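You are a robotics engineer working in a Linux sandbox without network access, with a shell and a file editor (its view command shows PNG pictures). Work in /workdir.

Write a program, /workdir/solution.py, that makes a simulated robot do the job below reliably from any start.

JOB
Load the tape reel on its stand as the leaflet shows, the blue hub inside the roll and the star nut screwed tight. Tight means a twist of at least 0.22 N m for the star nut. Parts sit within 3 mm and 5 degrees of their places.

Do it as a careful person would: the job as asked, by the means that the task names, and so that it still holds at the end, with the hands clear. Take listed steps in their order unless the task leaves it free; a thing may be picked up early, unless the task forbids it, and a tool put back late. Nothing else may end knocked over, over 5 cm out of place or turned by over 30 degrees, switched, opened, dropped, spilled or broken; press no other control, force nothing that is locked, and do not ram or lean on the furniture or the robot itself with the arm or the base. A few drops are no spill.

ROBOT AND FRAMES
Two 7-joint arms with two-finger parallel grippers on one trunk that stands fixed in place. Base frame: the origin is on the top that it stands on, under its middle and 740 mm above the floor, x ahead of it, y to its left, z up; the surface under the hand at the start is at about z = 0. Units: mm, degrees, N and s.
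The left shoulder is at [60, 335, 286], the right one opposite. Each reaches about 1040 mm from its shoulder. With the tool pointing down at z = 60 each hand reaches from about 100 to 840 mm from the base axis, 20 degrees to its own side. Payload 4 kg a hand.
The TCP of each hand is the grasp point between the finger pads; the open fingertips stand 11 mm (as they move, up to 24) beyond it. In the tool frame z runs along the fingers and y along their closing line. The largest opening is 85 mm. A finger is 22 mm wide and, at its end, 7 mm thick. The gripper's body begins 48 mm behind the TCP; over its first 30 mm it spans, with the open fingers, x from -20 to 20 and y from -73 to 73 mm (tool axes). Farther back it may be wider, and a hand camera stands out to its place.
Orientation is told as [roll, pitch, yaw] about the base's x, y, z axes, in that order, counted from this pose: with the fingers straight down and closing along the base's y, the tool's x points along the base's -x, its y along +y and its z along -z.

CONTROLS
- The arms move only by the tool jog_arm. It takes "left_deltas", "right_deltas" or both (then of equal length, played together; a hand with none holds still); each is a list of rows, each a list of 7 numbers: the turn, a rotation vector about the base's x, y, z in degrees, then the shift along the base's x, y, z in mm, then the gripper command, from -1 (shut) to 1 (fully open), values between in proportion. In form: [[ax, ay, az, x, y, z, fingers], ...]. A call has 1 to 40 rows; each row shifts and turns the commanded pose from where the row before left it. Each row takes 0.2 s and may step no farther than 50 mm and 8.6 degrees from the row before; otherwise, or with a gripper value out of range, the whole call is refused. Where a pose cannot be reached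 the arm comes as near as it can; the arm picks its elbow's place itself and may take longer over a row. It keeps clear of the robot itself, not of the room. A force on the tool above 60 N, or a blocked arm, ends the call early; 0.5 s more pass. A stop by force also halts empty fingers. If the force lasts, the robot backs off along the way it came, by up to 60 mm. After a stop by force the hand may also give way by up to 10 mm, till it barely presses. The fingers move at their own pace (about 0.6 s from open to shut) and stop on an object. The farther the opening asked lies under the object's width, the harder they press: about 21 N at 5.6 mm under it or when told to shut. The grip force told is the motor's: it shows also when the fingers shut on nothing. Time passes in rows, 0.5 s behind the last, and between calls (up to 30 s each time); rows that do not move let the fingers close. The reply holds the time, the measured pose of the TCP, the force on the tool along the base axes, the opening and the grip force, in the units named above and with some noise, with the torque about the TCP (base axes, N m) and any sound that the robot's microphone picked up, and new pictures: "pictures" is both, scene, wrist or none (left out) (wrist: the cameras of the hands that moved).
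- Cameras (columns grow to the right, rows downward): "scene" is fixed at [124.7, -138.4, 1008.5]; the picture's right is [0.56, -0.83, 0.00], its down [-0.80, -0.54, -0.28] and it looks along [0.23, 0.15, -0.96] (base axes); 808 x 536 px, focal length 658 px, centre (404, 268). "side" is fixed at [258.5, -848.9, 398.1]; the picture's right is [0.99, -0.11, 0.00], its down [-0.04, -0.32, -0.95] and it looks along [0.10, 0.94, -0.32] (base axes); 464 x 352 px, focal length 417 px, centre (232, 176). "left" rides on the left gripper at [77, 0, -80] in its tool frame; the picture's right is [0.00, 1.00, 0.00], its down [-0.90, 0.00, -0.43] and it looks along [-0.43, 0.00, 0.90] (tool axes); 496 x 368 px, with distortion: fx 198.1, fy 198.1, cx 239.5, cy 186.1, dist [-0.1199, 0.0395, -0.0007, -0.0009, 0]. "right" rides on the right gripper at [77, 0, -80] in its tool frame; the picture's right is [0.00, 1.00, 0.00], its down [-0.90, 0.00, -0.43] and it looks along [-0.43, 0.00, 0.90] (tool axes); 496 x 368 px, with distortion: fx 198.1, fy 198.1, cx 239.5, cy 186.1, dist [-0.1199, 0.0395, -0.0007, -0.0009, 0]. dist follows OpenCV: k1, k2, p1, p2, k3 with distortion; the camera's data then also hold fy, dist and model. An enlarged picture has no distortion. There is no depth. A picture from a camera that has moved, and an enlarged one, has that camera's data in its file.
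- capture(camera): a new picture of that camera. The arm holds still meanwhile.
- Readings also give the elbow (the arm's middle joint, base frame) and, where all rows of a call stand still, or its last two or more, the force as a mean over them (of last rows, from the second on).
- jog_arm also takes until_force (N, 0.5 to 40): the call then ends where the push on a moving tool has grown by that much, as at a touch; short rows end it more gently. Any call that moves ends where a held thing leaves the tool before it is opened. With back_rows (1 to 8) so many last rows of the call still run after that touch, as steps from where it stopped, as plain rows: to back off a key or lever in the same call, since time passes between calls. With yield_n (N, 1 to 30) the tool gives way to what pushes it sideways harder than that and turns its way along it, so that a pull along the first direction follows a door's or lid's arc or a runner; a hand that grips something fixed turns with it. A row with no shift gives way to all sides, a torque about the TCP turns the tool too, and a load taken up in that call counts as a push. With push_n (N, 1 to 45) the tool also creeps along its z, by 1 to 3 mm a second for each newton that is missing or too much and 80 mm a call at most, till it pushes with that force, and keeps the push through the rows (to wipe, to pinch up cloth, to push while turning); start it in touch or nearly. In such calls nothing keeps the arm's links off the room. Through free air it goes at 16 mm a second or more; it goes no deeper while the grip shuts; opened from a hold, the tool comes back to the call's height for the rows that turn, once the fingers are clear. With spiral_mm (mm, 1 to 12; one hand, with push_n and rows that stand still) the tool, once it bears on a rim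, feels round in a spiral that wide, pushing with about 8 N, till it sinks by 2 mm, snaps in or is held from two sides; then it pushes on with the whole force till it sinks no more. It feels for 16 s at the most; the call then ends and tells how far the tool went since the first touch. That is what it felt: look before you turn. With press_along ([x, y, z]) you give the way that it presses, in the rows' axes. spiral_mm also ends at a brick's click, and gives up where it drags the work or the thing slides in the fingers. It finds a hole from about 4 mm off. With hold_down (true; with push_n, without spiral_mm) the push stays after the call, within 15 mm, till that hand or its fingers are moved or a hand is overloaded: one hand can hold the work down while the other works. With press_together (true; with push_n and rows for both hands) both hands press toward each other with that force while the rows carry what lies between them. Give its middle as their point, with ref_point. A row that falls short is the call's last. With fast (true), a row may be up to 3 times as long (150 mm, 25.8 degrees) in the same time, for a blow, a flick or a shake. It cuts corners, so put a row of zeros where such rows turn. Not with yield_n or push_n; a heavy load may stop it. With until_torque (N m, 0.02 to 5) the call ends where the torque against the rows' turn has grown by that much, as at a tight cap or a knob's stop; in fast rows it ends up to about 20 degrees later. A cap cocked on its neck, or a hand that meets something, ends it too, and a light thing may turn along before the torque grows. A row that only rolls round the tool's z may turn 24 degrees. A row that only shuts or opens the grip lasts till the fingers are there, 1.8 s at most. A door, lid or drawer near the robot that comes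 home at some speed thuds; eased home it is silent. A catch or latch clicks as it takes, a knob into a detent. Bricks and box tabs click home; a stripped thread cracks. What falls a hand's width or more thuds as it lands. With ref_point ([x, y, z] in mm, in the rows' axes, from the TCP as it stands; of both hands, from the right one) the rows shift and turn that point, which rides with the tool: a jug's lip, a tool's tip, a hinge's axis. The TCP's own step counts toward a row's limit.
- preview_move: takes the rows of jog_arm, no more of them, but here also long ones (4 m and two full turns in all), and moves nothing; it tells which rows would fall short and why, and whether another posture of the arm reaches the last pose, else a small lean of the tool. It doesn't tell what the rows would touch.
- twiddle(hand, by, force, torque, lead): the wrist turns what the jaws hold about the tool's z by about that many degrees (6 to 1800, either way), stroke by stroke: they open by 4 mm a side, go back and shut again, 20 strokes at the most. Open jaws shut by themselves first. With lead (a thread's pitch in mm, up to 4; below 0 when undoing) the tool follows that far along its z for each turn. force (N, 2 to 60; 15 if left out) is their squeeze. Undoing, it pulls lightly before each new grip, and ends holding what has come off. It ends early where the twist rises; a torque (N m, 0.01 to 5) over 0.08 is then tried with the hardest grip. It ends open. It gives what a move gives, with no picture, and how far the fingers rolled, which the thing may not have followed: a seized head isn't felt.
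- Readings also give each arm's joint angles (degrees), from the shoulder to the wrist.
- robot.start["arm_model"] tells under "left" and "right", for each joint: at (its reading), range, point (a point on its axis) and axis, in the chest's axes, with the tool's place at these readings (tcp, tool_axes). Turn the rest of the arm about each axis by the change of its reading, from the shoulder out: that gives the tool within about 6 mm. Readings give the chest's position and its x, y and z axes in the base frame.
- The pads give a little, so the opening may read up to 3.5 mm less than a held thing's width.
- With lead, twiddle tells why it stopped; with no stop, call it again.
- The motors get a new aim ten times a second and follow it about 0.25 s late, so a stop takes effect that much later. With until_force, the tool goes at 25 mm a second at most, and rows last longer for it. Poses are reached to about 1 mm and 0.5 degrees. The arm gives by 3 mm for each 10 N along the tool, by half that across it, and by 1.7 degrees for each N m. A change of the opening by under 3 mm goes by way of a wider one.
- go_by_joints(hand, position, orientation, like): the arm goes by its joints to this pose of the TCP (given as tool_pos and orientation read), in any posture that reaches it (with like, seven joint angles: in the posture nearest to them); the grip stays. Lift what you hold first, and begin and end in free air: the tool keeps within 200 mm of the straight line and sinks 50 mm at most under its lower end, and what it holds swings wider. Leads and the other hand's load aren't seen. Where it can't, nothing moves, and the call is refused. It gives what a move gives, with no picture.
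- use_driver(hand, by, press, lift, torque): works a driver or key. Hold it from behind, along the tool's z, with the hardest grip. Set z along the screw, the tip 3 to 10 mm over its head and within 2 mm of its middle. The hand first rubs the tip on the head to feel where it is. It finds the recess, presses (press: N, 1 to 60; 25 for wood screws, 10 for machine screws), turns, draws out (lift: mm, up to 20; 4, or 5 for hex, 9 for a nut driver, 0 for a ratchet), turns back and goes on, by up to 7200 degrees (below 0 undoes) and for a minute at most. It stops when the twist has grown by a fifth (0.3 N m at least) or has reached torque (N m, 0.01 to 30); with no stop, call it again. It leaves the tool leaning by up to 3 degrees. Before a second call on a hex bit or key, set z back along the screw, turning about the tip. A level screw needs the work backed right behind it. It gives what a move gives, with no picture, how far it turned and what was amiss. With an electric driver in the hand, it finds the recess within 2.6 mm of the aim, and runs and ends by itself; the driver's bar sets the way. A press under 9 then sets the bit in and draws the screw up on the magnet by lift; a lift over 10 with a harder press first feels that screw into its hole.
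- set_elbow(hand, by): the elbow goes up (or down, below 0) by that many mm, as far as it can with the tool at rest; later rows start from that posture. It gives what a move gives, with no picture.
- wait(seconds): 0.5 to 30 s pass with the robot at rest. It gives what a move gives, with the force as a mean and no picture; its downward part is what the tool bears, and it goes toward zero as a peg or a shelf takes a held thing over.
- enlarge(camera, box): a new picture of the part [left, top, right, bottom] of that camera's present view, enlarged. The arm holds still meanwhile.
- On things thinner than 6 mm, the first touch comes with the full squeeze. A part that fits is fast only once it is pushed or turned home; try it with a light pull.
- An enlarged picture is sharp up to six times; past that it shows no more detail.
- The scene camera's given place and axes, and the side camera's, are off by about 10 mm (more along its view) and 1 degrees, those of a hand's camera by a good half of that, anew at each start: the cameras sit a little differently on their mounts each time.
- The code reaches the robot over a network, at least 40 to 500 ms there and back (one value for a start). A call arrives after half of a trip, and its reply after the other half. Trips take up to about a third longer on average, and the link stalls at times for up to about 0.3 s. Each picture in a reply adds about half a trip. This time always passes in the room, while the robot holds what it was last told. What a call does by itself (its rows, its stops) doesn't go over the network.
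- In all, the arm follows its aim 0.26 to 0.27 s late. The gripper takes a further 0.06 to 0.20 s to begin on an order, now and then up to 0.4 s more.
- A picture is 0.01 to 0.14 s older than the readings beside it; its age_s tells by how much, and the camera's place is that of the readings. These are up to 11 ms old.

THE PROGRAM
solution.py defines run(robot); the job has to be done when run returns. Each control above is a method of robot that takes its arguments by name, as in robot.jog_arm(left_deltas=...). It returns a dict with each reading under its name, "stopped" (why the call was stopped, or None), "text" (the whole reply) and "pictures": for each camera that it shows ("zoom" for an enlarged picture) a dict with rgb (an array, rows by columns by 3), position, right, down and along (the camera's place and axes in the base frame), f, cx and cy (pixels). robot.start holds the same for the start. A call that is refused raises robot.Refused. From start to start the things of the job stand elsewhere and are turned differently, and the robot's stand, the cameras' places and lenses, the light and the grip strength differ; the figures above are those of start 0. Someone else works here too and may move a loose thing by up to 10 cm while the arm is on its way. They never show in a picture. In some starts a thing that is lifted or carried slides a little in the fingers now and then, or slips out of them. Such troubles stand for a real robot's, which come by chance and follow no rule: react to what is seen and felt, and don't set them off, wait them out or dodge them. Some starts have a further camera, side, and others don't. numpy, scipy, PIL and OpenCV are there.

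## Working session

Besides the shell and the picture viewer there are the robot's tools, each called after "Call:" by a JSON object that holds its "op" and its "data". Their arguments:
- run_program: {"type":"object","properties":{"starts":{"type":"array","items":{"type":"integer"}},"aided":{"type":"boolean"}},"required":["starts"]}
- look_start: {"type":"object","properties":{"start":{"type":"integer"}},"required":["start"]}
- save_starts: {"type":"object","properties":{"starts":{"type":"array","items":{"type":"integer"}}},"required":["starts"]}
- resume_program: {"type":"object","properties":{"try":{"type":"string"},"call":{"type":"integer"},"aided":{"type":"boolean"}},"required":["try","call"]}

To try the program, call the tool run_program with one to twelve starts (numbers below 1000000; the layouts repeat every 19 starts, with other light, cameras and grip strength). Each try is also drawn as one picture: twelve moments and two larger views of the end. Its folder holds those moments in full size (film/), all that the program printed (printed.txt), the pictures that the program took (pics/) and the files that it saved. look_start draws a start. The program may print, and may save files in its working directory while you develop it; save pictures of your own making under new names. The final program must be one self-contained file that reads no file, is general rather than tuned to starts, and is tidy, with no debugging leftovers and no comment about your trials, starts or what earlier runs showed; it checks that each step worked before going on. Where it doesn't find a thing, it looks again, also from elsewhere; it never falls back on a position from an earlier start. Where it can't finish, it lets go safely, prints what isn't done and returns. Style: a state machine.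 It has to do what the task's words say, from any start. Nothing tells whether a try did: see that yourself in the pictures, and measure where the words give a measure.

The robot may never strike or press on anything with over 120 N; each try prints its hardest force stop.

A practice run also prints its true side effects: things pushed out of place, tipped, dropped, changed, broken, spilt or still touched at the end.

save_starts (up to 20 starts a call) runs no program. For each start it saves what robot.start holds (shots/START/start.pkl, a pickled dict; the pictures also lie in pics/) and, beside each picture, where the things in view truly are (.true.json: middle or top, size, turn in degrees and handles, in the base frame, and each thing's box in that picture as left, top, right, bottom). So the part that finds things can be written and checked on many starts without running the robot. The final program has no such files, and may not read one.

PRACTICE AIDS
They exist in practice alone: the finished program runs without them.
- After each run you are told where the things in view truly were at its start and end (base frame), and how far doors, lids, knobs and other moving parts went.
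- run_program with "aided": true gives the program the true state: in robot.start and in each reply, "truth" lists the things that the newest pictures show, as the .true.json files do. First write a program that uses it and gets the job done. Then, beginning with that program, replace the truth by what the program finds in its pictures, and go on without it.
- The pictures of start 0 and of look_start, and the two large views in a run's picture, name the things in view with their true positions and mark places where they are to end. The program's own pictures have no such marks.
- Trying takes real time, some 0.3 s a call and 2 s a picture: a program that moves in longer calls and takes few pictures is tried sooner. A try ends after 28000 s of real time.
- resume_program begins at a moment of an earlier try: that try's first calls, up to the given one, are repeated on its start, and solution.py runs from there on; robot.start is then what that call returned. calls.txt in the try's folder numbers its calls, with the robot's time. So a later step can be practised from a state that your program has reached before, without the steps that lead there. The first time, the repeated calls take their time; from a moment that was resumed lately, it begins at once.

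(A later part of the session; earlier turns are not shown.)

Call:
{"op": "run_program", "data": {"starts": [19,24], "aided": true}}

```text
start 19: the program ran to its end; ended at 476 s after 265 calls; force stops 0; side effects: none; picture: runs/024_start19/film.png
truly, at the start (base frame, mm): cork brake ring middle [434.0, 265.0, 5.0], turned 2.0 degrees; grey flange middle [141.0, 116.0, 8.0], turned 73.0 degrees; fresh tape roll middle [445.0, 114.0, 10.0], turned 163.0 degrees; blue core hub middle [428.0, -29.0, 17.0], turned -91.0 degrees; white flange middle [331.0, -289.0, 8.0], turned -20.0 degrees; thrust collar middle [220.0, -46.0, 6.0], turned 100.0 degrees; star nut middle [485.0, -113.0, 11.0], turned -89.0 degrees; leaflet middle [658.0, -108.0, 133.0], turned -87.0 degrees
truly, at the end (base frame, mm): cork brake ring middle [434.0, 265.0, 5.0], turned 2.0 degrees; grey flange middle [141.0, 116.0, 8.0], turned 73.0 degrees; fresh tape roll middle [445.0, 114.0, 10.0], turned 163.0 degrees; blue core hub middle [11.0, -172.0, 17.0], turned 0.0 degrees; white flange middle [331.0, -289.0, 8.0], turned -20.0 degrees; thrust collar middle [220.0, -46.0, 6.0], turned 100.0 degrees; star nut middle [469.0, -121.0, 11.0], turned -89.0 degrees
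LIES blue hub False [([428.0, -29.0, 17.0], -91.0, 0)] [427.76 -28.66   0.     0.     0.     0.  ]
LIES blue hub True [([56.0, -154.0, 17.0], 80.0, 180)] [  55.88 -154.04    0.      0.      0.      0.  ]
LIES blue hub False [([38.0, -156.0, 17.0], 11.0, 0)] [  38.42 -155.9     0.      0.      0.      0.  ]
LIES blue hub True [([5.0, -172.0, 17.0], -106.0, 180)] [   4.99 -171.48    0.      0.      0.      0.  ]
LIES blue hub False [([11.0, -172.0, 17.0], 0.0, 0)] [  11.16 -171.3     0.      0.      0.      0.  ]
LIES star nut False [([485.0, -113.0, 11.0], -89.0, 0)] [ 485.54 -112.46    0.      0.      0.     31.19]
[187] trouble there is no room to turn the star nut over
LIES star nut False [([469.0, -120.0, 11.0], -89.0, 0)] [ 469.51 -119.29    0.      0.      0.     30.95]
[209] trouble there is no room to turn the star nut over
LIES star nut False [([470.0, -121.0, 11.0], -89.0, 0)] [ 470.23 -120.14    0.      0.      0.     30.71]
[229] trouble there is no room to turn the star nut over
LIES star nut False [([470.0, -121.0, 11.0], -89.0, 0)] [ 470.02 -119.9     0.      0.      0.     30.81]
[250] trouble there is no room to turn the star nut over
LIES star nut False [([469.0, -121.0, 11.0], -89.0, 0)] [ 469.44 -120.74    0.      0.      0.     30.77]

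start 24: the program ran to its end; ended at 419 s after 239 calls; force stops 0; side effects: none; picture: runs/024_start24/film.png
truly, at the start (base frame, mm): cork brake ring middle [421.0, 99.0, 5.0], turned -20.0 degrees; grey flange middle [241.0, -217.0, 8.0], turned 22.0 degrees; fresh tape roll middle [312.0, 98.0, 10.0], turned -174.0 degrees; blue core hub middle [529.0, -209.0, 17.0], turned 30.0 degrees; white flange middle [756.0, 171.0, 8.0], turned 175.0 degrees; thrust collar middle [568.0, -48.0, 6.0], turned -49.0 degrees; star nut middle [596.0, 49.0, 11.0], turned -105.0 degrees; leaflet middle [408.0, 313.0, 133.0], turned -5.0 degrees
truly, at the end (base frame, mm): cork brake ring middle [421.0, 99.0, 5.0], turned -20.0 degrees; grey flange middle [241.0, -217.0, 8.0], turned 22.0 degrees; fresh tape roll middle [312.0, 98.0, 10.0], turned -174.0 degrees; blue core hub middle [598.0, -265.0, 17.0], turned 131.0 degrees; white flange middle [756.0, 171.0, 8.0], turned 175.0 degrees; thrust collar middle [568.0, -48.0, 6.0], turned -49.0 degrees; star nut middle [589.0, 50.0, 11.0], turned -104.0 degrees; leaflet middle [408.0, 313.0, 133.0], turned -5.0 degrees
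LIES blue hub False [([529.0, -209.0, 17.0], 30.0, 0)] [ 530.05 -207.93    0.      0.      0.      0.  ]
LIES blue hub True [([532.0, -301.0, 17.0], 85.0, 180)] [ 532.77 -299.94    0.      0.      0.      0.  ]
LIES blue hub False [([529.0, -283.0, 17.0], 17.0, 0)] [ 529.31 -282.8     0.      0.      0.      0.  ]
LIES blue hub True [([529.0, -321.0, 17.0], 131.0, 180)] [ 529.69 -319.84    0.      0.      0.      0.  ]
[141] trouble the blue hub is no longer where it was
LIES blue hub True [([598.0, -265.0, 17.0], 131.0, 180)] [ 598.54 -264.53    0.      0.      0.      0.  ]
LIES star nut False [([596.0, 49.0, 11.0], -105.0, 0)] [596.58  49.65   0.     0.     0.    15.76]
[164] trouble there is no room to turn the star nut over
LIES star nut False [([590.0, 50.0, 11.0], -104.0, 0)] [590.17  51.25   0.     0.     0.    15.97]
[184] trouble there is no room to turn the star nut over
LIES star nut False [([589.0, 50.0, 11.0], -104.0, 0)] [590.07  51.14   0.     0.     0.    16.6 ]
[204] trouble there is no room to turn the star nut over
LIES star nut False [([589.0, 49.0, 11.0], -104.0, 0)] [589.99  50.19   0.     0.     0.    16.6 ]
[224] trouble there is no room to turn the star nut over
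LIES star nut False [([589.0, 50.0, 11.0], -104.0, 0)] [590.35  50.86   0.     0.     0.    16.79]
```

```bash
cd /workdir; ls; ls w; wc -l w/p1.py w/p2.py w/p3.py w/dev.py; cat w/build.sh
```

```text
pics
runs
shots
solution.py
start0
w
a.py
b.py
build.sh
c.py
cal.py
cal2.py
cal3.py
cal4.py
cal5.py
cap.py
cap12.txt
cap2.py
cap9.txt
col.py
col2.py
collect.py
d.py
dev.py
e.py
f.py
flip.py
flip2.py
flip3.py
flip4.py
flip5.py
g.py
h.py
i.py
j.py
k.py
lay.py
leaf.png
lib0.py
m0.png
m1.png
m2.png
m3.png
m4.png
p1.py
p1_b.py
p1_c.py
p1_old.py
p2.py
p2_b.py
p2_c.py
p2_old.py
p3.py
p3_b.py
p3_c.py
parts.pkl
refit.py
rim.py
shares.py
show.py
side.png
st.py
stands.pkl
t.png
t1.py
t2.py
tiles.pkl
wrong.py
x_drop.py
x_nut.py
x_turn.py
xlib.py
  511 w/p1.py
  345 w/p2.py
  648 w/p3.py
   46 w/dev.py
 1550 total
#!/bin/bash
cd /workdir
if [ "$1" = final ]; then cat w/p1.py w/p2.py w/p3.py | grep -v '# dev$' > solution.py
else cat w/p1.py w/p2.py w/p3.py w/dev.py > solution.py; fi
python -c "import ast;ast.parse(open('/workdir/solution.py').read())" && wc -l solution.py
```

```bash
cd /workdir; cat w/p1.py
```

```text
"""Load the tape reel on its stand and tighten the star nut.

Lengths are in mm, angles in degrees and forces in N, all in the base frame unless told otherwise.
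A part's pose is [x, y, z, tilt about x, tilt about y, yaw] of the middle of its underside.
"""
import copy
from dataclasses import dataclass, replace
from enum import Enum, auto

import cv2
import numpy as np
from scipy.optimize import least_squares
from scipy.spatial.transform import Rotation

# --------------------------------------------------------------------- the work

PLATE_HALF, PLATE_TOP = (60.0, 45.0), 12.0      # the stand's plate
SOCKET_HALF, SOCKET_Z = (49.0, 34.0), 14.6      # the sockets of its four screws
SPINDLE_RADIUS, SPINDLE_TOP = 6.0, 100.5
SHOULDER_RADIUS, SHOULDER_TOP = 20.0, 30.0
THREAD_PITCH = 1.75
TIGHT = 0.35                                    # N m, well over the 0.22 asked for
LOBE_CIRCLE, LOBE_RADIUS = 17.5, 6.5            # the star nut's lobes
WINDOW_CIRCLE, WINDOW_RADIUS = 46.0, 11.2       # the white flange's windows
LEAFLET_TOP = 265.0


@dataclass(frozen=True)
class Part:
    name: str
    colour: str
    face: tuple        # inner radius, outer radius and height of its main face
    radius: float
    height: float
    rims: tuple        # radius, height and number of points (few, if faint) of each circle seen from above
    width: float       # opening of the fingers that hold it
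    tip: float         # height of the fingertips over its underside
    entry: float       # height of its underside where it meets what guides it
    seat: float        # height of its underside on the stand
    wall: tuple = ()   # heights of the lower and upper edge of its outer wall or its lobes

    @property
    def bore(self):
        return min(rim[0] for rim in self.rims)

    def posts(self, xy, z):
        """Its face and its boss as upright cylinders: (xy, radius, top)."""
        return [(xy, self.radius, z + self.face[2]), (xy, self.width / 2, z + self.height)]


CORK = Part("cork ring", "cork", (9, 22, 10), 24, 10, ((24, 10, 72), (6.2, 9.7, 40)), 48, 2.5, 100.5, 30, (0.8, 10))
GREY = Part("grey flange", "pale", (22, 63, 3), 66, 16,
            ((65.8, 3.3, 72), (14.6, 15.2, 18), (6.3, 15.6, 48)), 30, 5.5, 100.5, 40)
ROLL = Part("tape roll", "red", (43, 54, 20), 56, 20,
            ((56, 19.2, 72), (41, 20.3, 72), (37.9, 20.3, 72)), 53, 5.0, 47, 43, (1.3, 20))
HUB = Part("blue hub", "blue", (17, 35, 20), 37.5, 34,
           ((37.2, 20.5, 72), (15, 33.5, 24), (6.1, 34, 40)), 30, 22.5, 87, 43, (3.5, 20))
WHITE = Part("white flange", "pale", (59, 64, 3), 66, 16,
             ((66, 3.5, 72), (22, 15.7, 24), (15.1, 16.2, 72)), 44, 5.5, 77, 63)
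COLLAR = Part("thrust collar", "pale", (9, 20, 12), 22, 12,
              ((21.75, 11.9, 72), (6.55, 11.8, 40)), 44, 2.5, 100.5, 79, (0.8, 12))
NUT = Part("star nut", "neutral", (8, 18, 20), 24, 22, ((6.35, 21.1, 40),), 43, 8.0, 100.5, 91, (9, 19.5))
ORDER = (CORK, GREY, ROLL, HUB, WHITE, COLLAR, NUT)

# The parts that may land upside down if they fall, as they look and are gripped then.
OVERTURNED = {
    HUB: replace(HUB, face=(17, 35, 34), rims=((37.4, 31, 72), (15, 33.4, 72)), width=75, tip=17, wall=(14.2, 31)),
    NUT: replace(NUT, face=(8, 18, 14), rims=((11.1, 22, 40), (7.3, 22.6, 40)), width=22, tip=16, wall=(3.3, 13.8))}
LOBED = (NUT, OVERTURNED[NUT])
STARS = (WHITE, *LOBED)                         # these look alike only every 60 degrees


def unit(angle):
    a = np.radians(angle)
    return np.stack([np.cos(a), np.sin(a)], -1)


def azimuth(v):
    return float(np.degrees(np.arctan2(v[1], v[0])))


def at(xy, z):
    xy = np.asarray(xy, float)[..., :2]
    return np.concatenate([xy, np.broadcast_to(np.asarray(z, float), xy.shape[:-1])[..., None]], -1)


def norm(v):
    return float(np.linalg.norm(v))


def apart(a, b):
    """The level distance between places."""
    return np.linalg.norm(np.asarray(a, float)[..., :2] - np.asarray(b, float)[..., :2], axis=-1)


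def turn(rotvec):
    return Rotation.from_rotvec(rotvec, degrees=True).as_matrix()


def hand_axes(yaw, lean=0.0, roll=0.0):
    """The hand's own frame: z runs up the fingers, y along their closing line, -x to the camera."""
    return Rotation.from_euler("xyz", [roll, lean, yaw], degrees=True).as_matrix()


def fingertips(gap):
    """How far the fingertips stand beyond the TCP at this opening."""
    return float(np.interp(gap, (0, 18, 30, 48, 60, 72, 85), (24, 24.3, 23.7, 21.5, 19, 15.6, 11)))


# ----------------------------------------------------------------------- vision

CAMERA_PLACE = np.array([-77.0, 0.0, 80.0])     # in the hand's frame
CAMERA_AXES = np.array([[0.0, 0.902, 0.432], [1.0, 0.0, 0.0], [0.0, 0.432, -0.902]])


class Camera:
    """Where a picture was taken from; a hand's camera also has a mount error and fingers in view."""

    def __init__(self, picture, mount=np.zeros(6), gap=None):
        self.given = (np.array(picture["position"], float),
                      np.stack([picture["right"], picture["down"], picture["along"]], 1))
        self.f = float(picture["f"])
        self.centre = np.array([picture["cx"], picture["cy"]]) - 0.5
        self.size = np.array(picture["rgb"].shape[1::-1])
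        self.dist = picture.get("dist")
        self.gap = gap
        self.posts = []                 # upright cylinders that may hide something: (xy, radius, top)
        self.hand = self.given[1] @ CAMERA_AXES.T
        self.tcp = self.given[0] - self.hand @ CAMERA_PLACE
        self.remount(mount)

    def remount(self, mount):
        """Correct the given camera by a shift and a turn in its own axes."""
        position, axes = self.given
        self.position = position + axes @ mount[:3]
        self.axes = axes @ turn(mount[3:])

    def from_hand(self):
        """The same, with all places told in the hand's frame."""
        other = copy.copy(self)
        other.position, other.axes = (self.position - self.tcp) @ self.hand, self.hand.T @ self.axes
        other.shows = lambda points: self.shows(self.tcp + points @ self.hand.T)
        return other

    def project(self, points):
        local = (np.asarray(points, float) - self.position) @ self.axes
        s = np.clip(local[..., :2] / np.maximum(local[..., 2:], 1e-3), -3, 3)
        if self.dist is not None:
            k1, k2, p1, p2, k3 = self.dist
            x, y = s[..., 0], s[..., 1]
            r2 = x * x + y * y
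            gain = 1 + r2 * (k1 + r2 * (k2 + r2 * k3))
            s = np.stack([x * gain + 2 * p1 * x * y + p2 * (r2 + 2 * x * x),
                          y * gain + 2 * p2 * x * y + p1 * (r2 + 2 * y * y)], -1)
        return self.centre + self.f * s

    def shows(self, points):
        """Which points lie in the picture, and not behind the hand's fingers or a post."""
        pixels = self.project(points)
        seen = np.all((pixels > 1) & (pixels < self.size - 2), -1)
        if self.gap is not None:
            eye = (self.position - self.tcp) @ self.hand
            rays = (points - self.position) @ self.hand
            for x in (-12.0, 0.0, 12.0):
                share = np.minimum((x - eye[0]) / np.maximum(rays[..., 0], 1e-3), 1)
                p = eye + share[..., None] * rays
                beside = (np.abs(p[..., 1]) > self.gap / 2 - 1.5) & (p[..., 2] > -fingertips(self.gap) - 2)
                seen &= ~((p[..., 0] > -12.5) & (beside | (p[..., 2] > 35)))
        for xy, radius, top in self.posts:
            rays = self.position - points
            nearest = np.sum((xy[:2] - points[..., :2]) * rays[..., :2], -1) / apart(rays, (0, 0)) ** 2
            share = np.clip(nearest, 0, np.maximum(top - points[..., 2], 0) / rays[..., 2])
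            seen &= (apart(points + share[..., None] * rays, xy) > radius + 1.5) | (points[..., 2] > top)
        return seen

    def scale(self, point):
        """Pixels for each mm at that point."""
        return self.f / max((np.asarray(point) - self.position) @ self.axes[:, 2], 1.0)


class View(Camera):
    """A picture with its camera. Its tint is log(blue/red), log(blue/green) and log(brightness),
    each less that of the table."""

    def __init__(self, picture, mount=np.zeros(6), gap=None):
        super().__init__(picture, mount, gap)
        soft = cv2.GaussianBlur(picture["rgb"].astype(np.float32), (0, 0), 0.8) + 8
        red, green, blue = cv2.split(np.log(soft))
        tint = cv2.merge([blue - red, blue - green, np.log(soft.mean(2))])
        bluish = (tint[..., 0] > 0.22) & (tint[..., 1] > 0.03) & (tint[..., 1] < 0.3) & (tint[..., 2] > 4)
        table = np.median(tint[bluish], 0) if bluish.mean() > 0.02 else (0.41, 0.15, 5.0)
        self.tint = tint - np.float32(table)
        self.picture = picture  # dev

    def blank(self, points, radius):
        """Leave out what lies in and behind balls round these points."""
        for point in points:
            if self.scale(point) * radius < self.size[1] / 2:
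                middle = tuple(int(x) for x in self.project(point))
                cv2.circle(self.tint, middle, int(radius * self.scale(point)), (np.nan,) * 3, -1)

    def sample(self, pixels):
        """The tint at a 2-D array of pixels."""
        return cv2.remap(self.tint, pixels.astype(np.float32), None, cv2.INTER_LINEAR, borderMode=cv2.BORDER_REPLICATE)

    def colours(self, points):
        """For each colour class, which of the points (a 2-D array of them) show it."""
        u, v, light = np.moveaxis(self.sample(self.project(points)), -1, 0)
        neutral = (u < -0.21) & (u > -0.72) & (v > -0.36) & (v < 0.02)
        classes = {"table": (u >= -0.21) & (v < 0.12) & (v > -0.13) & (light > -0.75),
                   "blue": (u > -0.05) & (v >= 0.12),
                   "red": (u <= -0.65) & (v > -0.24),
                   "cork": (u <= -0.72) & (v <= -0.3),
                   "neutral": neutral | ((light < -0.75) & (u < 0) & (u > -0.72)),
                   "pale": neutral & (light > -0.45),
                   "dark": light < -0.38,
                   "any": np.isfinite(light)}
        seen = self.shows(points)
        return {name: (mask & seen).astype(np.float32) for name, mask in classes.items()}


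def ground_grid(centre, half, pitch):
    steps = pitch * np.arange(-np.ceil(half / pitch), np.ceil(half / pitch) + 1)
    return np.stack(np.meshgrid(centre[0] + steps, centre[1] + steps, indexing="ij"), -1)


def spread(image, kernel):
    """The mean of an image under a kernel, at every place."""
    return cv2.filter2D(image, -1, (kernel / kernel.sum()).astype(np.float32), borderType=cv2.BORDER_CONSTANT)


def ring_mean(image, inner, outer, pitch):
    r = apart(ground_grid((0, 0), outer, pitch), (0, 0))
    return spread(image, (r >= inner) & (r <= outer))


def peak(score):
    return np.unravel_index(score.argmax(), score.shape)


def find_part(view, part, centre, half):
    """Places within half of centre where the part's colour lies in its shape, best first: (score, xy)."""
    pitch = 2.0 if part.radius < 30 or half < 200 else 3.0
    grid = ground_grid(centre, half + part.radius + 20, pitch)
    colours = view.colours(at(grid, part.face[2]))

    def share(colour, inner, outer):
        return ring_mean(colours[colour], inner, outer, pitch) / np.maximum(ring_mean(colours["any"], inner, outer, pitch), 0.75)

    fill = share(part.colour, *part.face[:2])
    around = share("table", part.radius + 5, part.radius + 16)
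    score = fill + 0.3 * around - 0.5 * share(part.colour, part.radius + 2, part.radius + 9)
    valid = (fill > 0.55) & (around > 0.3)
    if part in (GREY, WHITE):
        windows = share("table", WINDOW_CIRCLE - 6, WINDOW_CIRCLE + 6)
        valid &= (windows < 0.12) & (fill > 0.75) if part is GREY else (windows > 0.15) & (windows < 0.6)
        valid &= share(part.colour, 24, 32) > 0.6
    if part in (COLLAR, NUT):
        dark = np.minimum(share("dark", 11, 22), 0.3)
        score -= dark if part is COLLAR else 0.3 - dark
        valid &= (around > 0.5) & (share("table", 13, 17) < 0.2)
    score[~valid | (apart(grid, centre) > half)] = 0
    matches = []
    while score.max() > 0.6 and len(matches) < 8:
        matches.append((float(score.max()), grid[peak(score)]))
        score[apart(grid, matches[-1][1]) < part.radius + 15] = 0
    return matches


def outline(part, pose, eye):
    """Points on the edges of a part that show from eye, and their outward normals, in its own frame."""
    eye = pose_axes(pose).T @ (eye - pose[:3])
    pieces = []

    def arc(centre, radius, angles, near, far):
        out = unit(angles)
        xy = np.asarray(centre) + radius * out
        pieces.append(np.c_[at(xy, np.where(np.sum((eye[:2] - xy) * out, 1) > 0, near, far)), at(out, 0)])

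    for radius, z, count in part.rims:
        arc((0, 0), radius, np.arange(count) * 360 / count, z, z)
    if part.wall and part not in LOBED:
        angles = np.arange(0, 360, 5.0)
        wall_seen = (unit(angles) @ eye[:2] - part.radius) / norm(eye) * part.wall[1]
        arc((0, 0), part.radius, angles[wall_seen > 2.0], part.wall[0], part.wall[0])
    for angle in range(0, 360, 60):
        if part in LOBED:
            arc(LOBE_CIRCLE * unit(angle), LOBE_RADIUS, angle + np.arange(-60, 61, 10.0), *part.wall)
        if part is WHITE:
            arc(WINDOW_CIRCLE * unit(angle), WINDOW_RADIUS, np.arange(0, 360, 20.0), 3.0, 3.0)
    return np.hsplit(np.vstack(pieces), 2)


def level_pose(xy, z=0.0):
    return np.r_[xy[:2], z, 0.0, 0.0, 0.0]


def is_tilted(pose):
    return bool(np.any(pose[3:5]))


def slopes(pose, yaw):
    """How far a part's axis leans as a hand at that yaw would, and how far it leans along the closing line."""
    x, y, z = hand_axes(yaw).T @ pose_axes(pose)[:, 2]
    return float(np.degrees(np.arctan2(x, z))), float(np.degrees(np.arcsin(y)))


def pose_axes(pose):
    pose = np.asarray(pose)
    return turn(pose[..., 3:6] * (1, 1, 0)) @ turn(pose[..., 3:6] * (0, 0, 1))


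def placed(points, pose):
    """Points of a part at one pose, or at each of several."""
    return points @ np.swapaxes(pose_axes(pose), -1, -2) + np.asarray(pose)[..., None, :3]


def contrast(view, part, poses, width, stride=1):
    """How much of the part's outline has a change of tint across it, for each of the poses."""
    points, normals = (rows[::stride] for rows in outline(part, poses[len(poses) // 2], view.position))
    outer, inner = (view.sample(view.project(placed(points + side * normals, poses))) for side in (width, -width))
    seen = view.shows(placed(points, poses))
    change = np.minimum(np.linalg.norm(outer - inner, axis=-1) / 0.25, 1)
    return np.sum(change * seen, 1) / np.maximum(seen.sum(1), 0.6 * len(points))


def find_edges(view, points, normals, reach):
    """The nearest strong edge within reach (mm) across each point: its pixel, normal and validity."""
    pixels = view.project(points)
    along = view.project(points + 0.1 * np.cross((0, 0, 1), normals)) - pixels
    along /= np.linalg.norm(along, axis=1, keepdims=True) + 1e-9
    across = along[:, ::-1] * (1, -1)
    span = max(reach * view.scale(points.mean(0)), 2.0)
    steps = np.linspace(-span - 1, span + 1, 2 * int(2 * span + 2) + 1)
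    line = pixels[:, None] + steps[None, :, None] * across[:, None]
    profile = sum(view.sample(line + side * along[:, None]) for side in (-1.5, 0, 1.5)) / 3
    strength = np.linalg.norm(profile[:, 2:] - profile[:, :-2], axis=2)
    left, mid, right = strength[:, :-2], strength[:, 1:-1], strength[:, 2:]
    peaks = np.minimum(mid, 0.12) * (mid >= left) * (mid > right) * np.exp(-0.5 * (steps[2:-2] / span) ** 2)
    rows, best = np.arange(len(points)), peaks.argmax(1)
    a, b, c = left[rows, best], mid[rows, best], right[rows, best]
    shift = steps[best + 2] + (steps[1] - steps[0]) * np.clip(0.5 * (a - c) / (a - 2 * b + c - 1e-9), -1, 1)
    return pixels + shift[:, None] * across, across, peaks[rows, best] > 0.015


def fit_outline(view, part, pose, slack, reaches=(2.5, 1.5, 1.2)):
    """Move a part's outline onto the picture's edges.

    slack tells how far each number of the pose may stray (0: not at all).
    Returns the pose and the share of the outline that lies on an edge.
    """
    start, pose, slack = np.array(pose, float), np.array(pose, float), np.array(slack, float)
    free = slack > 0
    share = 0.0
    for reach in reaches:
        local, normals = outline(part, pose, view.position)
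        points = placed(local, pose)
        scale = view.scale(points.mean(0))
        seen = view.shows(points)
        pixels, across, found = find_edges(view, points, normals @ pose_axes(pose).T, reach)
        use = seen & found
        if use.sum() < 15:
            return start, 0.0

        def misfit(values):
            pose[free] = values
            gaps = np.sum((view.project(placed(local[use], pose)) - pixels[use]) * across[use], 1)
            return np.r_[gaps / scale, 0.3 * (values - start[free]) / slack[free]]

        result = least_squares(misfit, pose[free], loss="cauchy", f_scale=max(reach / 4, 0.5 / scale), max_nfev=15)
        gaps = misfit(result.x)[:use.sum()]
        share = np.sum(np.abs(gaps) < max(0.65, 0.8 / scale)) / max(seen.sum(), 0.6 * len(seen))
    return pose, float(share)


def match_outline(view, part, pose, changes, slack):
    """Try a pose with all combinations of the changes to its six numbers, and refine the likeliest."""
    poses = pose + np.stack(np.meshgrid(*changes, indexing="ij"), -1).reshape(-1, 6)
    score = contrast(view, part, poses, 1.0)
    fits = [fit_outline(view, part, pose, slack)]
    for _ in range(3):
        best = poses[score.argmax()]
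        fits.append(fit_outline(view, part, best, slack))
        score[np.linalg.norm((poses - best) / (3, 3, 5, 9, 9, 12), axis=1) < 1] = 0
    return max(fits, key=lambda fit: fit[1])


def leeway(part, guess):
    """The slack for refining a guess; a level one stays level and keeps its height."""
    return 9, 9, *np.multiply((4, 6, 6), is_tilted(guess)), 20 * (part in STARS)


def locate(view, part, guess):
    """The pose of a part that lies near a guess, and how well it fits."""
    near = np.arange(-9, 9.1, 1.5)
    changes = (near, near, 0, 0, 0, np.arange(0, 60, 7.5) if part in STARS else 0)
    return match_outline(view, part, guess, changes, leeway(part, guess))


def has_colour(view, part, poses):
    """At which of the poses the part's face would lie on its colour in the picture."""
    ring = at(np.mean(part.face[:2]) * unit(np.arange(0, 360, 20)), part.face[2] + 0.5)
    colours = view.colours(placed(ring, np.atleast_2d(poses)))
    return colours[part.colour].sum(1) > 0.4 * np.maximum(colours["any"].sum(1), 9)


def likeliest(view, part, poses):
    """Of many poses, a few unlike ones at which the picture has the part's colour and outline, best first."""
    poses = poses[has_colour(view, part, poses)]
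    if part in STARS:
        poses = np.vstack([poses + (0, 0, 0, 0, 0, yaw) for yaw in range(0, 60, 15)])
    score = np.zeros(len(poses))
    tiles = np.floor(poses[:, :2] / 30) @ (1, 1000)
    for tile in np.unique(tiles):
        score[tiles == tile] = contrast(view, part, poses[tiles == tile], 2.2, 3)
    fits = []
    while len(fits) < 25 and score.any():
        best = poses[score.argmax()]
        fits.append(fit_outline(view, part, best, leeway(part, best), (4.0, 2.5, 1.5, 1.2)))
        score[np.linalg.norm((poses - best)[:, :5] / (6, 6, 6, 10, 10), axis=1) < 1] = 0
    chosen = []
    for pose, share in sorted(fits, key=lambda fit: is_tilted(fit[0]) * 0.08 - fit[1]):
        if share > 0.5 and all(norm((pose - other)[:5]) > 6 for other in chosen):
            chosen.append(pose)
    return chosen[:3]


def locate_on_spindle(view, part, seat):
    """The pose of a level part that is on the spindle at or over its seat, and how well it fits."""
    heights = np.arange(0, SPINDLE_TOP + 2 - part.seat, 1.5)
    changes = (0, 0, heights, 0, 0, np.arange(0, 60, 7.5) if part in STARS else 0)
    return match_outline(view, part, seat, changes, (0.3, 0.3, 5, 0, 0, 20 * (part in STARS)))


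def in_sight(view, part, pose):
    """The share of a part's outline that nothing known hides."""
    return float(view.shows(placed(outline(part, pose, view.position)[0], pose)).mean())


def find_stand(view, centre, half, yaws=range(0, 180, 6)):
    """The likeliest place of the stand's plate, a pale rectangle on the table: (x, y, yaw, quality)."""
    pitch = 3.0
    grid = ground_grid(centre, half + 90, pitch)
    colours = view.colours(at(grid, PLATE_TOP))
    offsets = ground_grid((0, 0), 90, pitch)
    best = (0, 0, 0, 0)
    for yaw in yaws:
        beyond = np.max(np.abs(offsets @ unit([yaw, yaw + 90]).T) - PLATE_HALF, -1)
        rim = spread(colours["pale"], (beyond < -2) & (beyond > -16))
        corners = spread(colours["pale"], (beyond < -2) & (apart(offsets, (0, 0)) > 58))
        around = spread(colours["table"], (beyond > 3) & (beyond < 14))
        score = np.minimum(rim, corners) * (0.3 + 0.7 * around)
        if score.max() > best[3]:
            best = (*grid[peak(score)], yaw, score.max())
    return np.array(best)


def socket_points(stand):
    corners = np.array([(1, 1), (1, -1), (-1, -1), (-1, 1)]) * SOCKET_HALF
    return at(stand[:2] + corners @ unit([stand[2], stand[2] + 90]), SOCKET_Z)


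def find_sockets(view, stand, reach):
    """The pixels of the dark sockets within reach of where the stand's screws should be, by their index."""
    found = {}
    pitch = 0.25
    for index, point in enumerate(socket_points(stand)):
        grid = at(ground_grid(point, 13, pitch), SOCKET_Z)
        light = view.sample(view.project(grid))[..., 2]
        depth = ring_mean(light, 2.8, 4.0, pitch) - ring_mean(light, 0, 2.0, pitch)
        depth[apart(grid, point) > reach] = 0
        if depth.max() < 0.2 or not view.shows(point):
            continue
        middle, level = grid[peak(depth)], np.exp(light)
        for _ in range(3):
            r = apart(grid, middle)
            floor, head = np.median(level[r < 1.2]), np.percentile(level[(r > 2.8) & (r < 3.8)], 30)
            weight = np.clip((head - level) / max(head - floor, 1e-3) - 0.3, 0, 0.4) * (r < 3.3) + 1e-9
            middle = np.tensordot(weight, grid, 2) / weight.sum()
        found[index] = view.project(middle)
    return found


def calibrate(views, stand):
    """The hand camera's mount and the stand's place that best explain the sockets in some pictures.

    Each fit tells better where to look for the sockets. Returns the last one with its typical misfit in mm.
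    """
    spreads = np.array([6, 6, 6, 0.7, 0.7, 0.7])

    def misfit(values, sightings):
        points = socket_points(values[6:])
        gaps = [np.zeros(2)]
        for view, sockets in sightings:
            view.remount(values[:6])
            gaps += [(view.project(points[i]) - pixel) / view.scale(points[i]) for i, pixel in sockets.items()]
        return np.r_[np.ravel(gaps), 0.08 * values[:6] / spreads]

    values = np.r_[np.zeros(6), stand[:3]]
    limits = np.r_[7 * spreads, 60, 60, 15]
    bounds = (values - limits, values + limits)
    for count, reach in ((2, 7.5), (len(views), 7.5), (len(views), 3.5)):
        sightings = []
        for view in views[:count]:
            view.remount(values[:6])
            guess = values[6:] if reach < 5 else find_stand(view, values[6:], 30, values[8] + np.arange(-4, 5, 2))
            sightings.append((view, find_sockets(view, guess, reach)))
        for loss in ("linear", "soft_l1", "cauchy"):
            values = least_squares(misfit, values, bounds=bounds, loss=loss, f_scale=0.25, args=(sightings,)).x
    gaps = np.abs(misfit(values, sightings)[:-6])
    return values[:6], values[6:], float(np.percentile(gaps, 80)) if len(gaps) > 28 else np.inf
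```

```bash
cd /workdir; cat w/p2.py
```

```text
# ----------------------------------------------------------------------- motion

UPPER_ARM, FOREARM, WRIST_TO_TCP = 420.8, 314.4, 309.5
WRIST_RANGE = (268.0, 690.0)                    # level distance from the shoulder
SHUT, OPEN = 0.0, 85.0
PARK_Z, TRAVEL_Z, LOOK_Z = 390.0, 320.0, 145.0


class Trouble(Exception):
    """A step did not work out; resume is the state to go on with, where that is plain."""

    def __init__(self, text, resume=None):
        super().__init__(text)
        self.resume = resume


class Arm:
    """One arm with its gripper and camera.

    The wrist can't turn through the yaw that puts the camera toward the shoulder, so yaws are
    kept between the arm's heading and the heading plus 360 degrees. The lean is a turn about the
    closing line that points the fingers toward the camera's side.
    """

    def __init__(self, robot, side):
        self.robot, self.side = robot, side
        self.sign = 1 if side == "left" else -1
        self.shoulder = np.array([60.0, 333.0 * self.sign, 286.0])
        self.mount = np.zeros(6)
        self.bias = np.zeros(3)         # from the tool's readings to the camera's
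        self.spindle = None             # where this arm's camera puts it
        self.opening = OPEN
        self.read(robot.start, trust=1.0)

    def read(self, reply, trust=0.3):
        """Take in the readings, and draw the believed commanded pose toward the measured one."""
        def get(name):
            return np.array(reply[f"{self.side}_{name}"], float)

        self.position, self.force, self.torque = get("tool_pos") + self.bias, get("contact_force"), get("ft_torque")
        roll, lean, yaw = get("orientation")
        self.axes = hand_axes(yaw, lean, roll)
        self.gap, self.elbow = float(get("finger_gap")), get("elbow")
        self.stopped = reply.get("stopped")
        if trust == 1.0 or self.stopped:
            self.aim, self.aim_axes = self.position.copy(), self.axes.copy()
            self.yaw, self.lean = self.facing(self.position, yaw), float(lean)
        else:
            self.aim = self.aim + trust * (self.position - self.aim)
            slip = Rotation.from_matrix(self.axes @ self.aim_axes.T).as_rotvec(degrees=True)
            self.aim_axes = turn(trust * slip) @ self.aim_axes
        return reply

    def heading(self, xy):
        return azimuth(np.asarray(xy)[:2] - self.shoulder[:2])

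    def facing(self, xy, yaw):
        """The same yaw, counted within the wrist's range at that place."""
        return self.heading(xy) + (yaw - self.heading(xy)) % 360

    def easy_yaw(self, xy, margin=70.0):
        """The yaw nearest to the present one that is within margin of the wrist's middle there."""
        middle = self.heading(xy) + 180
        return float(np.clip(self.yaw, middle - margin, middle + margin))

    def reaches(self, xy, yaw, lean):
        wrist = np.asarray(xy)[..., :2] + WRIST_TO_TCP * np.sin(np.radians(lean)) * unit(yaw)
        radius = apart(wrist, self.shoulder)
        return (radius >= WRIST_RANGE[0]) & (radius <= WRIST_RANGE[1])

    def best_lean(self, xy, yaw, wanted):
        """The lean nearest to the wanted one with which the hand gets to a place, or None."""
        leans = sorted(range(-40, 57, 2), key=lambda lean: abs(lean - wanted))
        return next((float(lean) for lean in leans if self.reaches(xy, yaw, lean)), None)

    def limbs(self):
        """Points along the arm, from its foot to the hand."""
        joints = [at(self.shoulder, 0), self.shoulder, self.elbow, self.position + self.axes[:, 2] * WRIST_TO_TCP, self.position]
        return np.vstack([np.linspace(a, b, 14) for a, b in zip(joints, joints[1:])])

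    def posture(self, position, yaw):
        """Joint angles for an upright hand, with the elbow straight over the line to the wrist."""
        wrist = position + (0, 0, WRIST_TO_TCP) - self.shoulder
        span = norm(wrist)

        def angle(a, b, opposite):
            return np.degrees(np.arccos(np.clip((a * a + b * b - opposite ** 2) / (2 * a * b), -1, 1)))

        upper = np.degrees(np.arctan2(norm(wrist[:2]), wrist[2])) - angle(UPPER_ARM, span, FOREARM)
        elbow = 180 - angle(UPPER_ARM, FOREARM, span)
        heading = azimuth(wrist)
        return [-self.sign * heading, upper, 0.0, elbow, 0.0, 180 - upper - elbow,
                self.sign * (180 - (yaw - heading) % 360)]

    def jog(self, rows, trust=0.3, **options):
        rows = [[float(x) for x in row] + [self.opening / 42.5 - 1] for row in rows]
        return self.read(self.robot.jog_arm(**{f"{self.side}_deltas": rows}, **options), trust)

    def move(self, position, yaw=None, lean=None, step=30.0, feel=None, again=True):
        """Go straight to a pose. With feel (N), stop at a touch and return True if there was one."""
        position, origin = np.asarray(position, float), self.aim.copy()
        yaws = (self.yaw, self.yaw if yaw is None else yaw)
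        leans = (self.lean, self.lean if lean is None else lean)
        swing = np.hypot(yaws[1] - yaws[0], leans[1] - leans[0])
        count = int(np.ceil(max(norm(position - origin) / step, swing / 7, 1)))
        speeds = np.r_[0.3, 0.7, np.ones(count - 2), 0.7, 0.3, 0] if step >= 10 and count >= 3 else np.ones(count)
        shares = np.cumsum(speeds) / speeds.sum()
        for first in range(0, len(shares), 40):
            rows = []
            for share in shares[first:first + 40]:
                self.yaw, self.lean = np.interp(share, (0, 1), yaws), np.interp(share, (0, 1), leans)
                place, axes = origin + share * (position - origin), hand_axes(self.yaw, self.lean)
                rotvec = Rotation.from_matrix(axes @ self.aim_axes.T).as_rotvec(degrees=True)
                rows.append([*(rotvec * min(1, 8.5 / max(norm(rotvec), 1e-6))), *(place - self.aim)])
                self.aim, self.aim_axes = place, turn(rows[-1][:3]) @ self.aim_axes
            reply = self.jog(rows, **({"until_force": feel} if feel else {}))
            if self.stopped:
                log("stop", self.stopped, self.position, self.force, self.torque, self.gap)  # dev
                if feel:
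                    return True
                raise Trouble(f"the {self.side} arm was stopped: {self.stopped}")
        back = (origin - position) / max(norm(origin - position), 1)
        if feel and self.force @ back > feel + 1:
            log("bearing", self.position, self.force)  # dev
            return True
        if not feel and norm(self.force) > 15:
            log("pressing", self.position, self.force)  # dev
            self.jog([[0, 0, 0, *back * min(25, norm(origin - position))]], trust=1.0)
            raise Trouble(f"the {self.side} hand met something")
        if norm(self.position - position) > 10:
            log("short", position, reply["text"])  # dev
            if not again:
                self.read(reply, trust=1.0)
                raise Trouble(f"the {self.side} arm fell short of {position.round()}")
            self.read(self.robot.set_elbow(hand=self.side, by=200), trust=1.0)
            return self.move(position, yaws[1], leans[1], step, feel, again=False)
        return False

    def to_height(self, z, **options):
        return self.move(at(self.aim, z), **options)

    def settle(self, position, across=0.6, height=1.0, **options):
        """Go to a place and correct until the measured pose is that close to it."""
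        touched = self.move(position, **options)
        for _ in range(4):
            error = position - self.position
            if touched or (norm(error[:2]) < across and abs(error[2]) < height):
                break
            touched = self.move(self.aim + 0.75 * error, **options)
        return touched

    def circle_down(self, centre, radius, depth, feel):
        """Wind round an upright line while sinking slowly from a point on it, until a touch."""
        steps = np.arange(1, 33)
        path = centre + at(radius * np.minimum(steps / 4, 1)[:, None] * unit(45 * steps), -depth * steps / 32)
        shifts = np.diff(np.vstack([self.aim, path]), axis=0)
        self.aim = path[-1]
        self.jog(np.c_[np.zeros((32, 3)), shifts], until_force=feel)

    def swing_to(self, position, yaw):
        """Go through free air by the joints, which also sets the elbow upright."""
        try:
            reply = self.robot.go_by_joints(hand=self.side, position=position.tolist(),
                                            orientation=[0.0, 0.0, float((yaw + 180) % 360 - 180)],
                                            like=[float(q) for q in self.posture(position, yaw)])
        except self.robot.Refused:
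            self.move(position, self.facing(position, yaw), 0.0)
            return
        self.read(reply, trust=1.0)
        if self.stopped or norm(self.position - position) > 10:
            raise Trouble(f"the {self.side} arm didn't get to {position.round()}")

    def raise_elbow(self):
        """Bring the elbow back up if it has drifted sideways, where a wall may be."""
        if abs((self.elbow - self.shoulder)[:2] @ unit(self.heading(self.position) + 90)) > 70:
            log("elbow", self.elbow)  # dev
            self.read(self.robot.set_elbow(hand=self.side, by=200), trust=0.0)
            log("   ->", self.elbow)  # dev

    def grip(self, opening):
        self.opening = opening
        self.jog([[0] * 6], trust=0.0)

    def look(self):
        return View(self.robot.capture(camera=self.side)["pictures"][self.side], self.mount, self.gap)

    def look_closely(self, point, radius, posts=()):
        """An enlarged picture of what lies within radius of a point, perhaps behind some posts."""
        right, down, along = (self.axes @ CAMERA_AXES).T
        camera = Camera(dict(self.robot.start["pictures"][self.side], right=right, down=down, along=along,
                             position=self.position + self.axes @ CAMERA_PLACE), self.mount)
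        half = np.clip(radius * camera.scale(point) / camera.size[1], 1 / 12, 0.49) * camera.size
        middle = np.clip(camera.project(point), half + 1, camera.size - half - 1)
        box = [int(round(x)) for x in (*(middle - half), *(middle + half))]
        view = View(self.robot.enlarge(camera=self.side, box=box)["pictures"]["zoom"], self.mount, self.gap)
        view.posts = posts
        return view


def hand_points(opening):
    """Points on the outside of the fingers, the gripper and its camera, in the hand's frame."""
    tips = fingertips(opening)
    levels = [(11, opening / 2 + 7, -tips), (11, opening / 2 + 16, 22 - tips), (20, opening / 2 + 33, 44 - tips),
              (20, 73, 48), (40, 73, 80)]
    points = [(x * a, y * b, z) for x, y, z in levels for a in (-1, 1) for b in (-1, -0.5, 0, 0.5, 1)]
    return np.array(points + [(x, y, 71) for x in (-100, -84, -67, 55) for y in (-20, 0, 20)], float)


# -------------------------------------------------------------------- the table

def clearance(points, post):
    xy, radius, top = post
    return np.maximum(apart(points, xy) - radius, points[:, 2] - top).min()


def ways(start, ends):
    """Points along the straight ways from one place to several."""
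    return np.linspace(np.broadcast_to(start[:2], ends.shape), ends, 24)


class Table:
    """What is known of the table: the stand, the loose parts, the bare top and the tall things."""

    PITCH = 5.0
    GRID = ground_grid((450, 50), 650, PITCH)
    ROBOT_FEET = np.array([(0.0, 0.0), (60.0, 333.0), (60.0, -333.0)])

    def __init__(self):
        self.stand = None
        self.loaded = []
        self.places = {}
        self.bare = np.zeros(self.GRID.shape[:2], bool)
        self.to_tall = np.full(self.GRID.shape[:2], 500.0)

    def chart(self, view):
        """Learn the bare top and the distance to large things, such as the leaflet, from an overview."""
        def disc(radius):
            return (apart(ground_grid((0, 0), radius, self.PITCH), (0, 0)) <= radius).astype(np.uint8)

        colours = view.colours(at(self.GRID, 0))
        self.bare |= colours["table"] > 0
        things = np.uint8(colours["neutral"] + colours["red"] + colours["cork"] + colours["blue"] > 0)
        tall = cv2.morphologyEx(cv2.morphologyEx(things, cv2.MORPH_CLOSE, disc(10)), cv2.MORPH_OPEN, disc(80))
        outside, inside = (cv2.distanceTransform(mask, cv2.DIST_L2, 5) for mask in (1 - tall, tall))
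        self.to_tall = np.minimum(self.PITCH * (outside - inside), 500)

    def read_map(self, image, xy):
        index = np.round((np.asarray(xy)[..., :2] - self.GRID[0, 0]) / self.PITCH).astype(int)
        index = np.clip(index, 0, len(image) - 1)
        return image[index[..., 0], index[..., 1]]

    def sightings(self, view, part, centre, half):
        """Where a picture seems to show the part, leaving out the robot and the other things."""
        for score, xy in find_part(view, part, centre, half):
            on_other = any(apart(xy, place) < other.radius for other, place in self.places.items()
                           if other.radius > part.radius + 5)
            if (not on_other and apart(xy, self.stand) > 62 and xy[0] > 0
                    and apart(xy, self.ROBOT_FEET).min() > 80 and self.read_map(self.to_tall, xy) > -10):
                yield score, xy

    def note(self, view, centre, half, drift=140):
        """Take the places of loose parts from a picture: new ones, and those within drift of the known."""
        for part in sorted(set(ORDER) - set(self.loaded), key=lambda part: (-part.radius, part.name)):
            for score, xy in self.sightings(view, part, centre, half):
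                if score > 1.15 and apart(xy, self.places.get(part, xy)) <= drift:
                    self.places[part] = xy
                    break

    def is_taken(self, part, pose):
        """Whether a part of like colour is known to lie at that pose, so that a fit there has mistaken it."""
        others = {other: at(place, 0) for other, place in self.places.items() if other is not part}
        others.update({other: at(self.stand, other.seat) for other in self.loaded})
        return any(norm(pose[:3] - place) < 10 for other, place in others.items() if other.colour == part.colour)

    def stack_radius(self):
        return max(radius for _, radius, _ in self.stack())

    def stack(self):
        """The spindle and what sits on it, as upright cylinders: (xy, radius, top)."""
        return ([(self.stand, SPINDLE_RADIUS, SPINDLE_TOP), (self.stand, SHOULDER_RADIUS, SHOULDER_TOP)]
                + [post for part in self.loaded for post in part.posts(self.stand, part.seat)])

    def loose(self, but):
        return [post for part, place in self.places.items() if part is not but for post in part.posts(place, 0)]

    def posts(self, but):
        """The stand, its load and the loose parts but one, as upright cylinders."""
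        return [(self.stand, norm(PLATE_HALF), SOCKET_Z)] + self.stack() + self.loose(but)

    def resting_poses(self, part, centre, half):
        """The ways in which the part can come to rest on the table and the other things near a place."""
        pitch = 4.0
        offsets = ground_grid((0, 0), part.radius, pitch)
        grid = ground_grid(centre, half + offsets.max(), pitch)
        plate = np.all(np.abs((grid - self.stand[:2]) @ unit([self.stand[2], self.stand[2] + 90]).T) < PLATE_HALF, -1)
        ground = np.max([plate * PLATE_TOP] + [(apart(grid, xy) < radius) * top
                                               for xy, radius, top in self.stack() + self.loose(part)], 0)
        windows = np.lib.stride_tricks.sliding_window_view(ground, offsets.shape[:2])
        places = grid[len(offsets) // 2:, len(offsets) // 2:][:len(windows), :len(windows)]
        poses = []
        for tilt in [(0, 0)] + [a * unit(b) for a in range(8, 57, 8) for b in np.arange(0, 360, 360 / (4 + a // 2))]:
            axis = turn((*tilt, 0))[:, 2]
            rise = -offsets @ axis[:2] / axis[2]
            radius = np.linalg.norm(at(offsets, rise), axis=-1)
            under = (radius <= part.radius) & (radius > part.bore + 1)
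            z = (windows[..., under] - rise[under]).max(-1)
            poses.append(np.dstack([at(places, z), np.broadcast_to((*tilt, 0), (*z.shape, 3))]))
        poses = np.array(poses)
        return poses[poses[..., 2] < poses[..., 2].min(0) + 5]

    def crowding(self, points, but):
        """A cost that rises steeply as the points come near anything but that part."""
        gaps = [clearance(points, post) for post in self.posts(but)]
        gaps.append(np.min(self.read_map(self.to_tall, points) + np.minimum(points[:, 2], LEAFLET_TOP) / 2) - 15)
        return float(np.sum(np.clip(20 - np.array(gaps), 0, 40) ** 3) / 250)

    def height_over(self, part, start, end, hand):
        """How high the part must be carried on a straight way; hand is the hand's points, told from the part."""
        way = np.linspace(start[:2], end[:2], 40)
        tops = [0.0]
        for xy, radius, top in self.posts(part):
            if apart(way, xy).min() < radius + part.radius + 6:
                tops.append(top)
            tops.extend(top - hand[apart(way[:, None] + hand[:, :2], xy).min(0) < radius + 8, 2])
        return 10.0 + max(tops)

    def way_costs(self, part, start, ends):
        """The lengths of the straight ways to some places; a stretch over or close by something counts many times."""
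        way = ways(start, ends)
        over = np.any([apart(way, xy) < radius + part.radius for xy, radius, _ in self.posts(part)], 0)
        narrow = (self.read_map(self.to_tall, way) < 115) | (apart(way, self.ROBOT_FEET[0]) < 140)
        return apart(ends, start) * (1 + 4 * over.mean(0) + 40 * narrow.mean(0))

    def free_spots(self, part, room):
        """Places on the bare top where the part has that much room all round."""
        spots = self.GRID[::2, ::2].reshape(-1, 2)
        fine = self.read_map(ring_mean(np.float32(self.bare), 0, part.radius + 15, self.PITCH), spots) > 0.7
        fine &= (self.read_map(self.to_tall, spots) > part.radius + 45) & (apart(spots, self.stand) < 400)
        fine &= self.read_map(cv2.dilate(np.uint8(self.bare), np.ones((5, 5))), spots) > 0
        fine &= apart(spots, self.ROBOT_FEET[0]) > 170
        for xy, radius, _ in self.posts(part):
            fine &= apart(spots, xy) > radius + part.radius + room
        return spots[fine]
```

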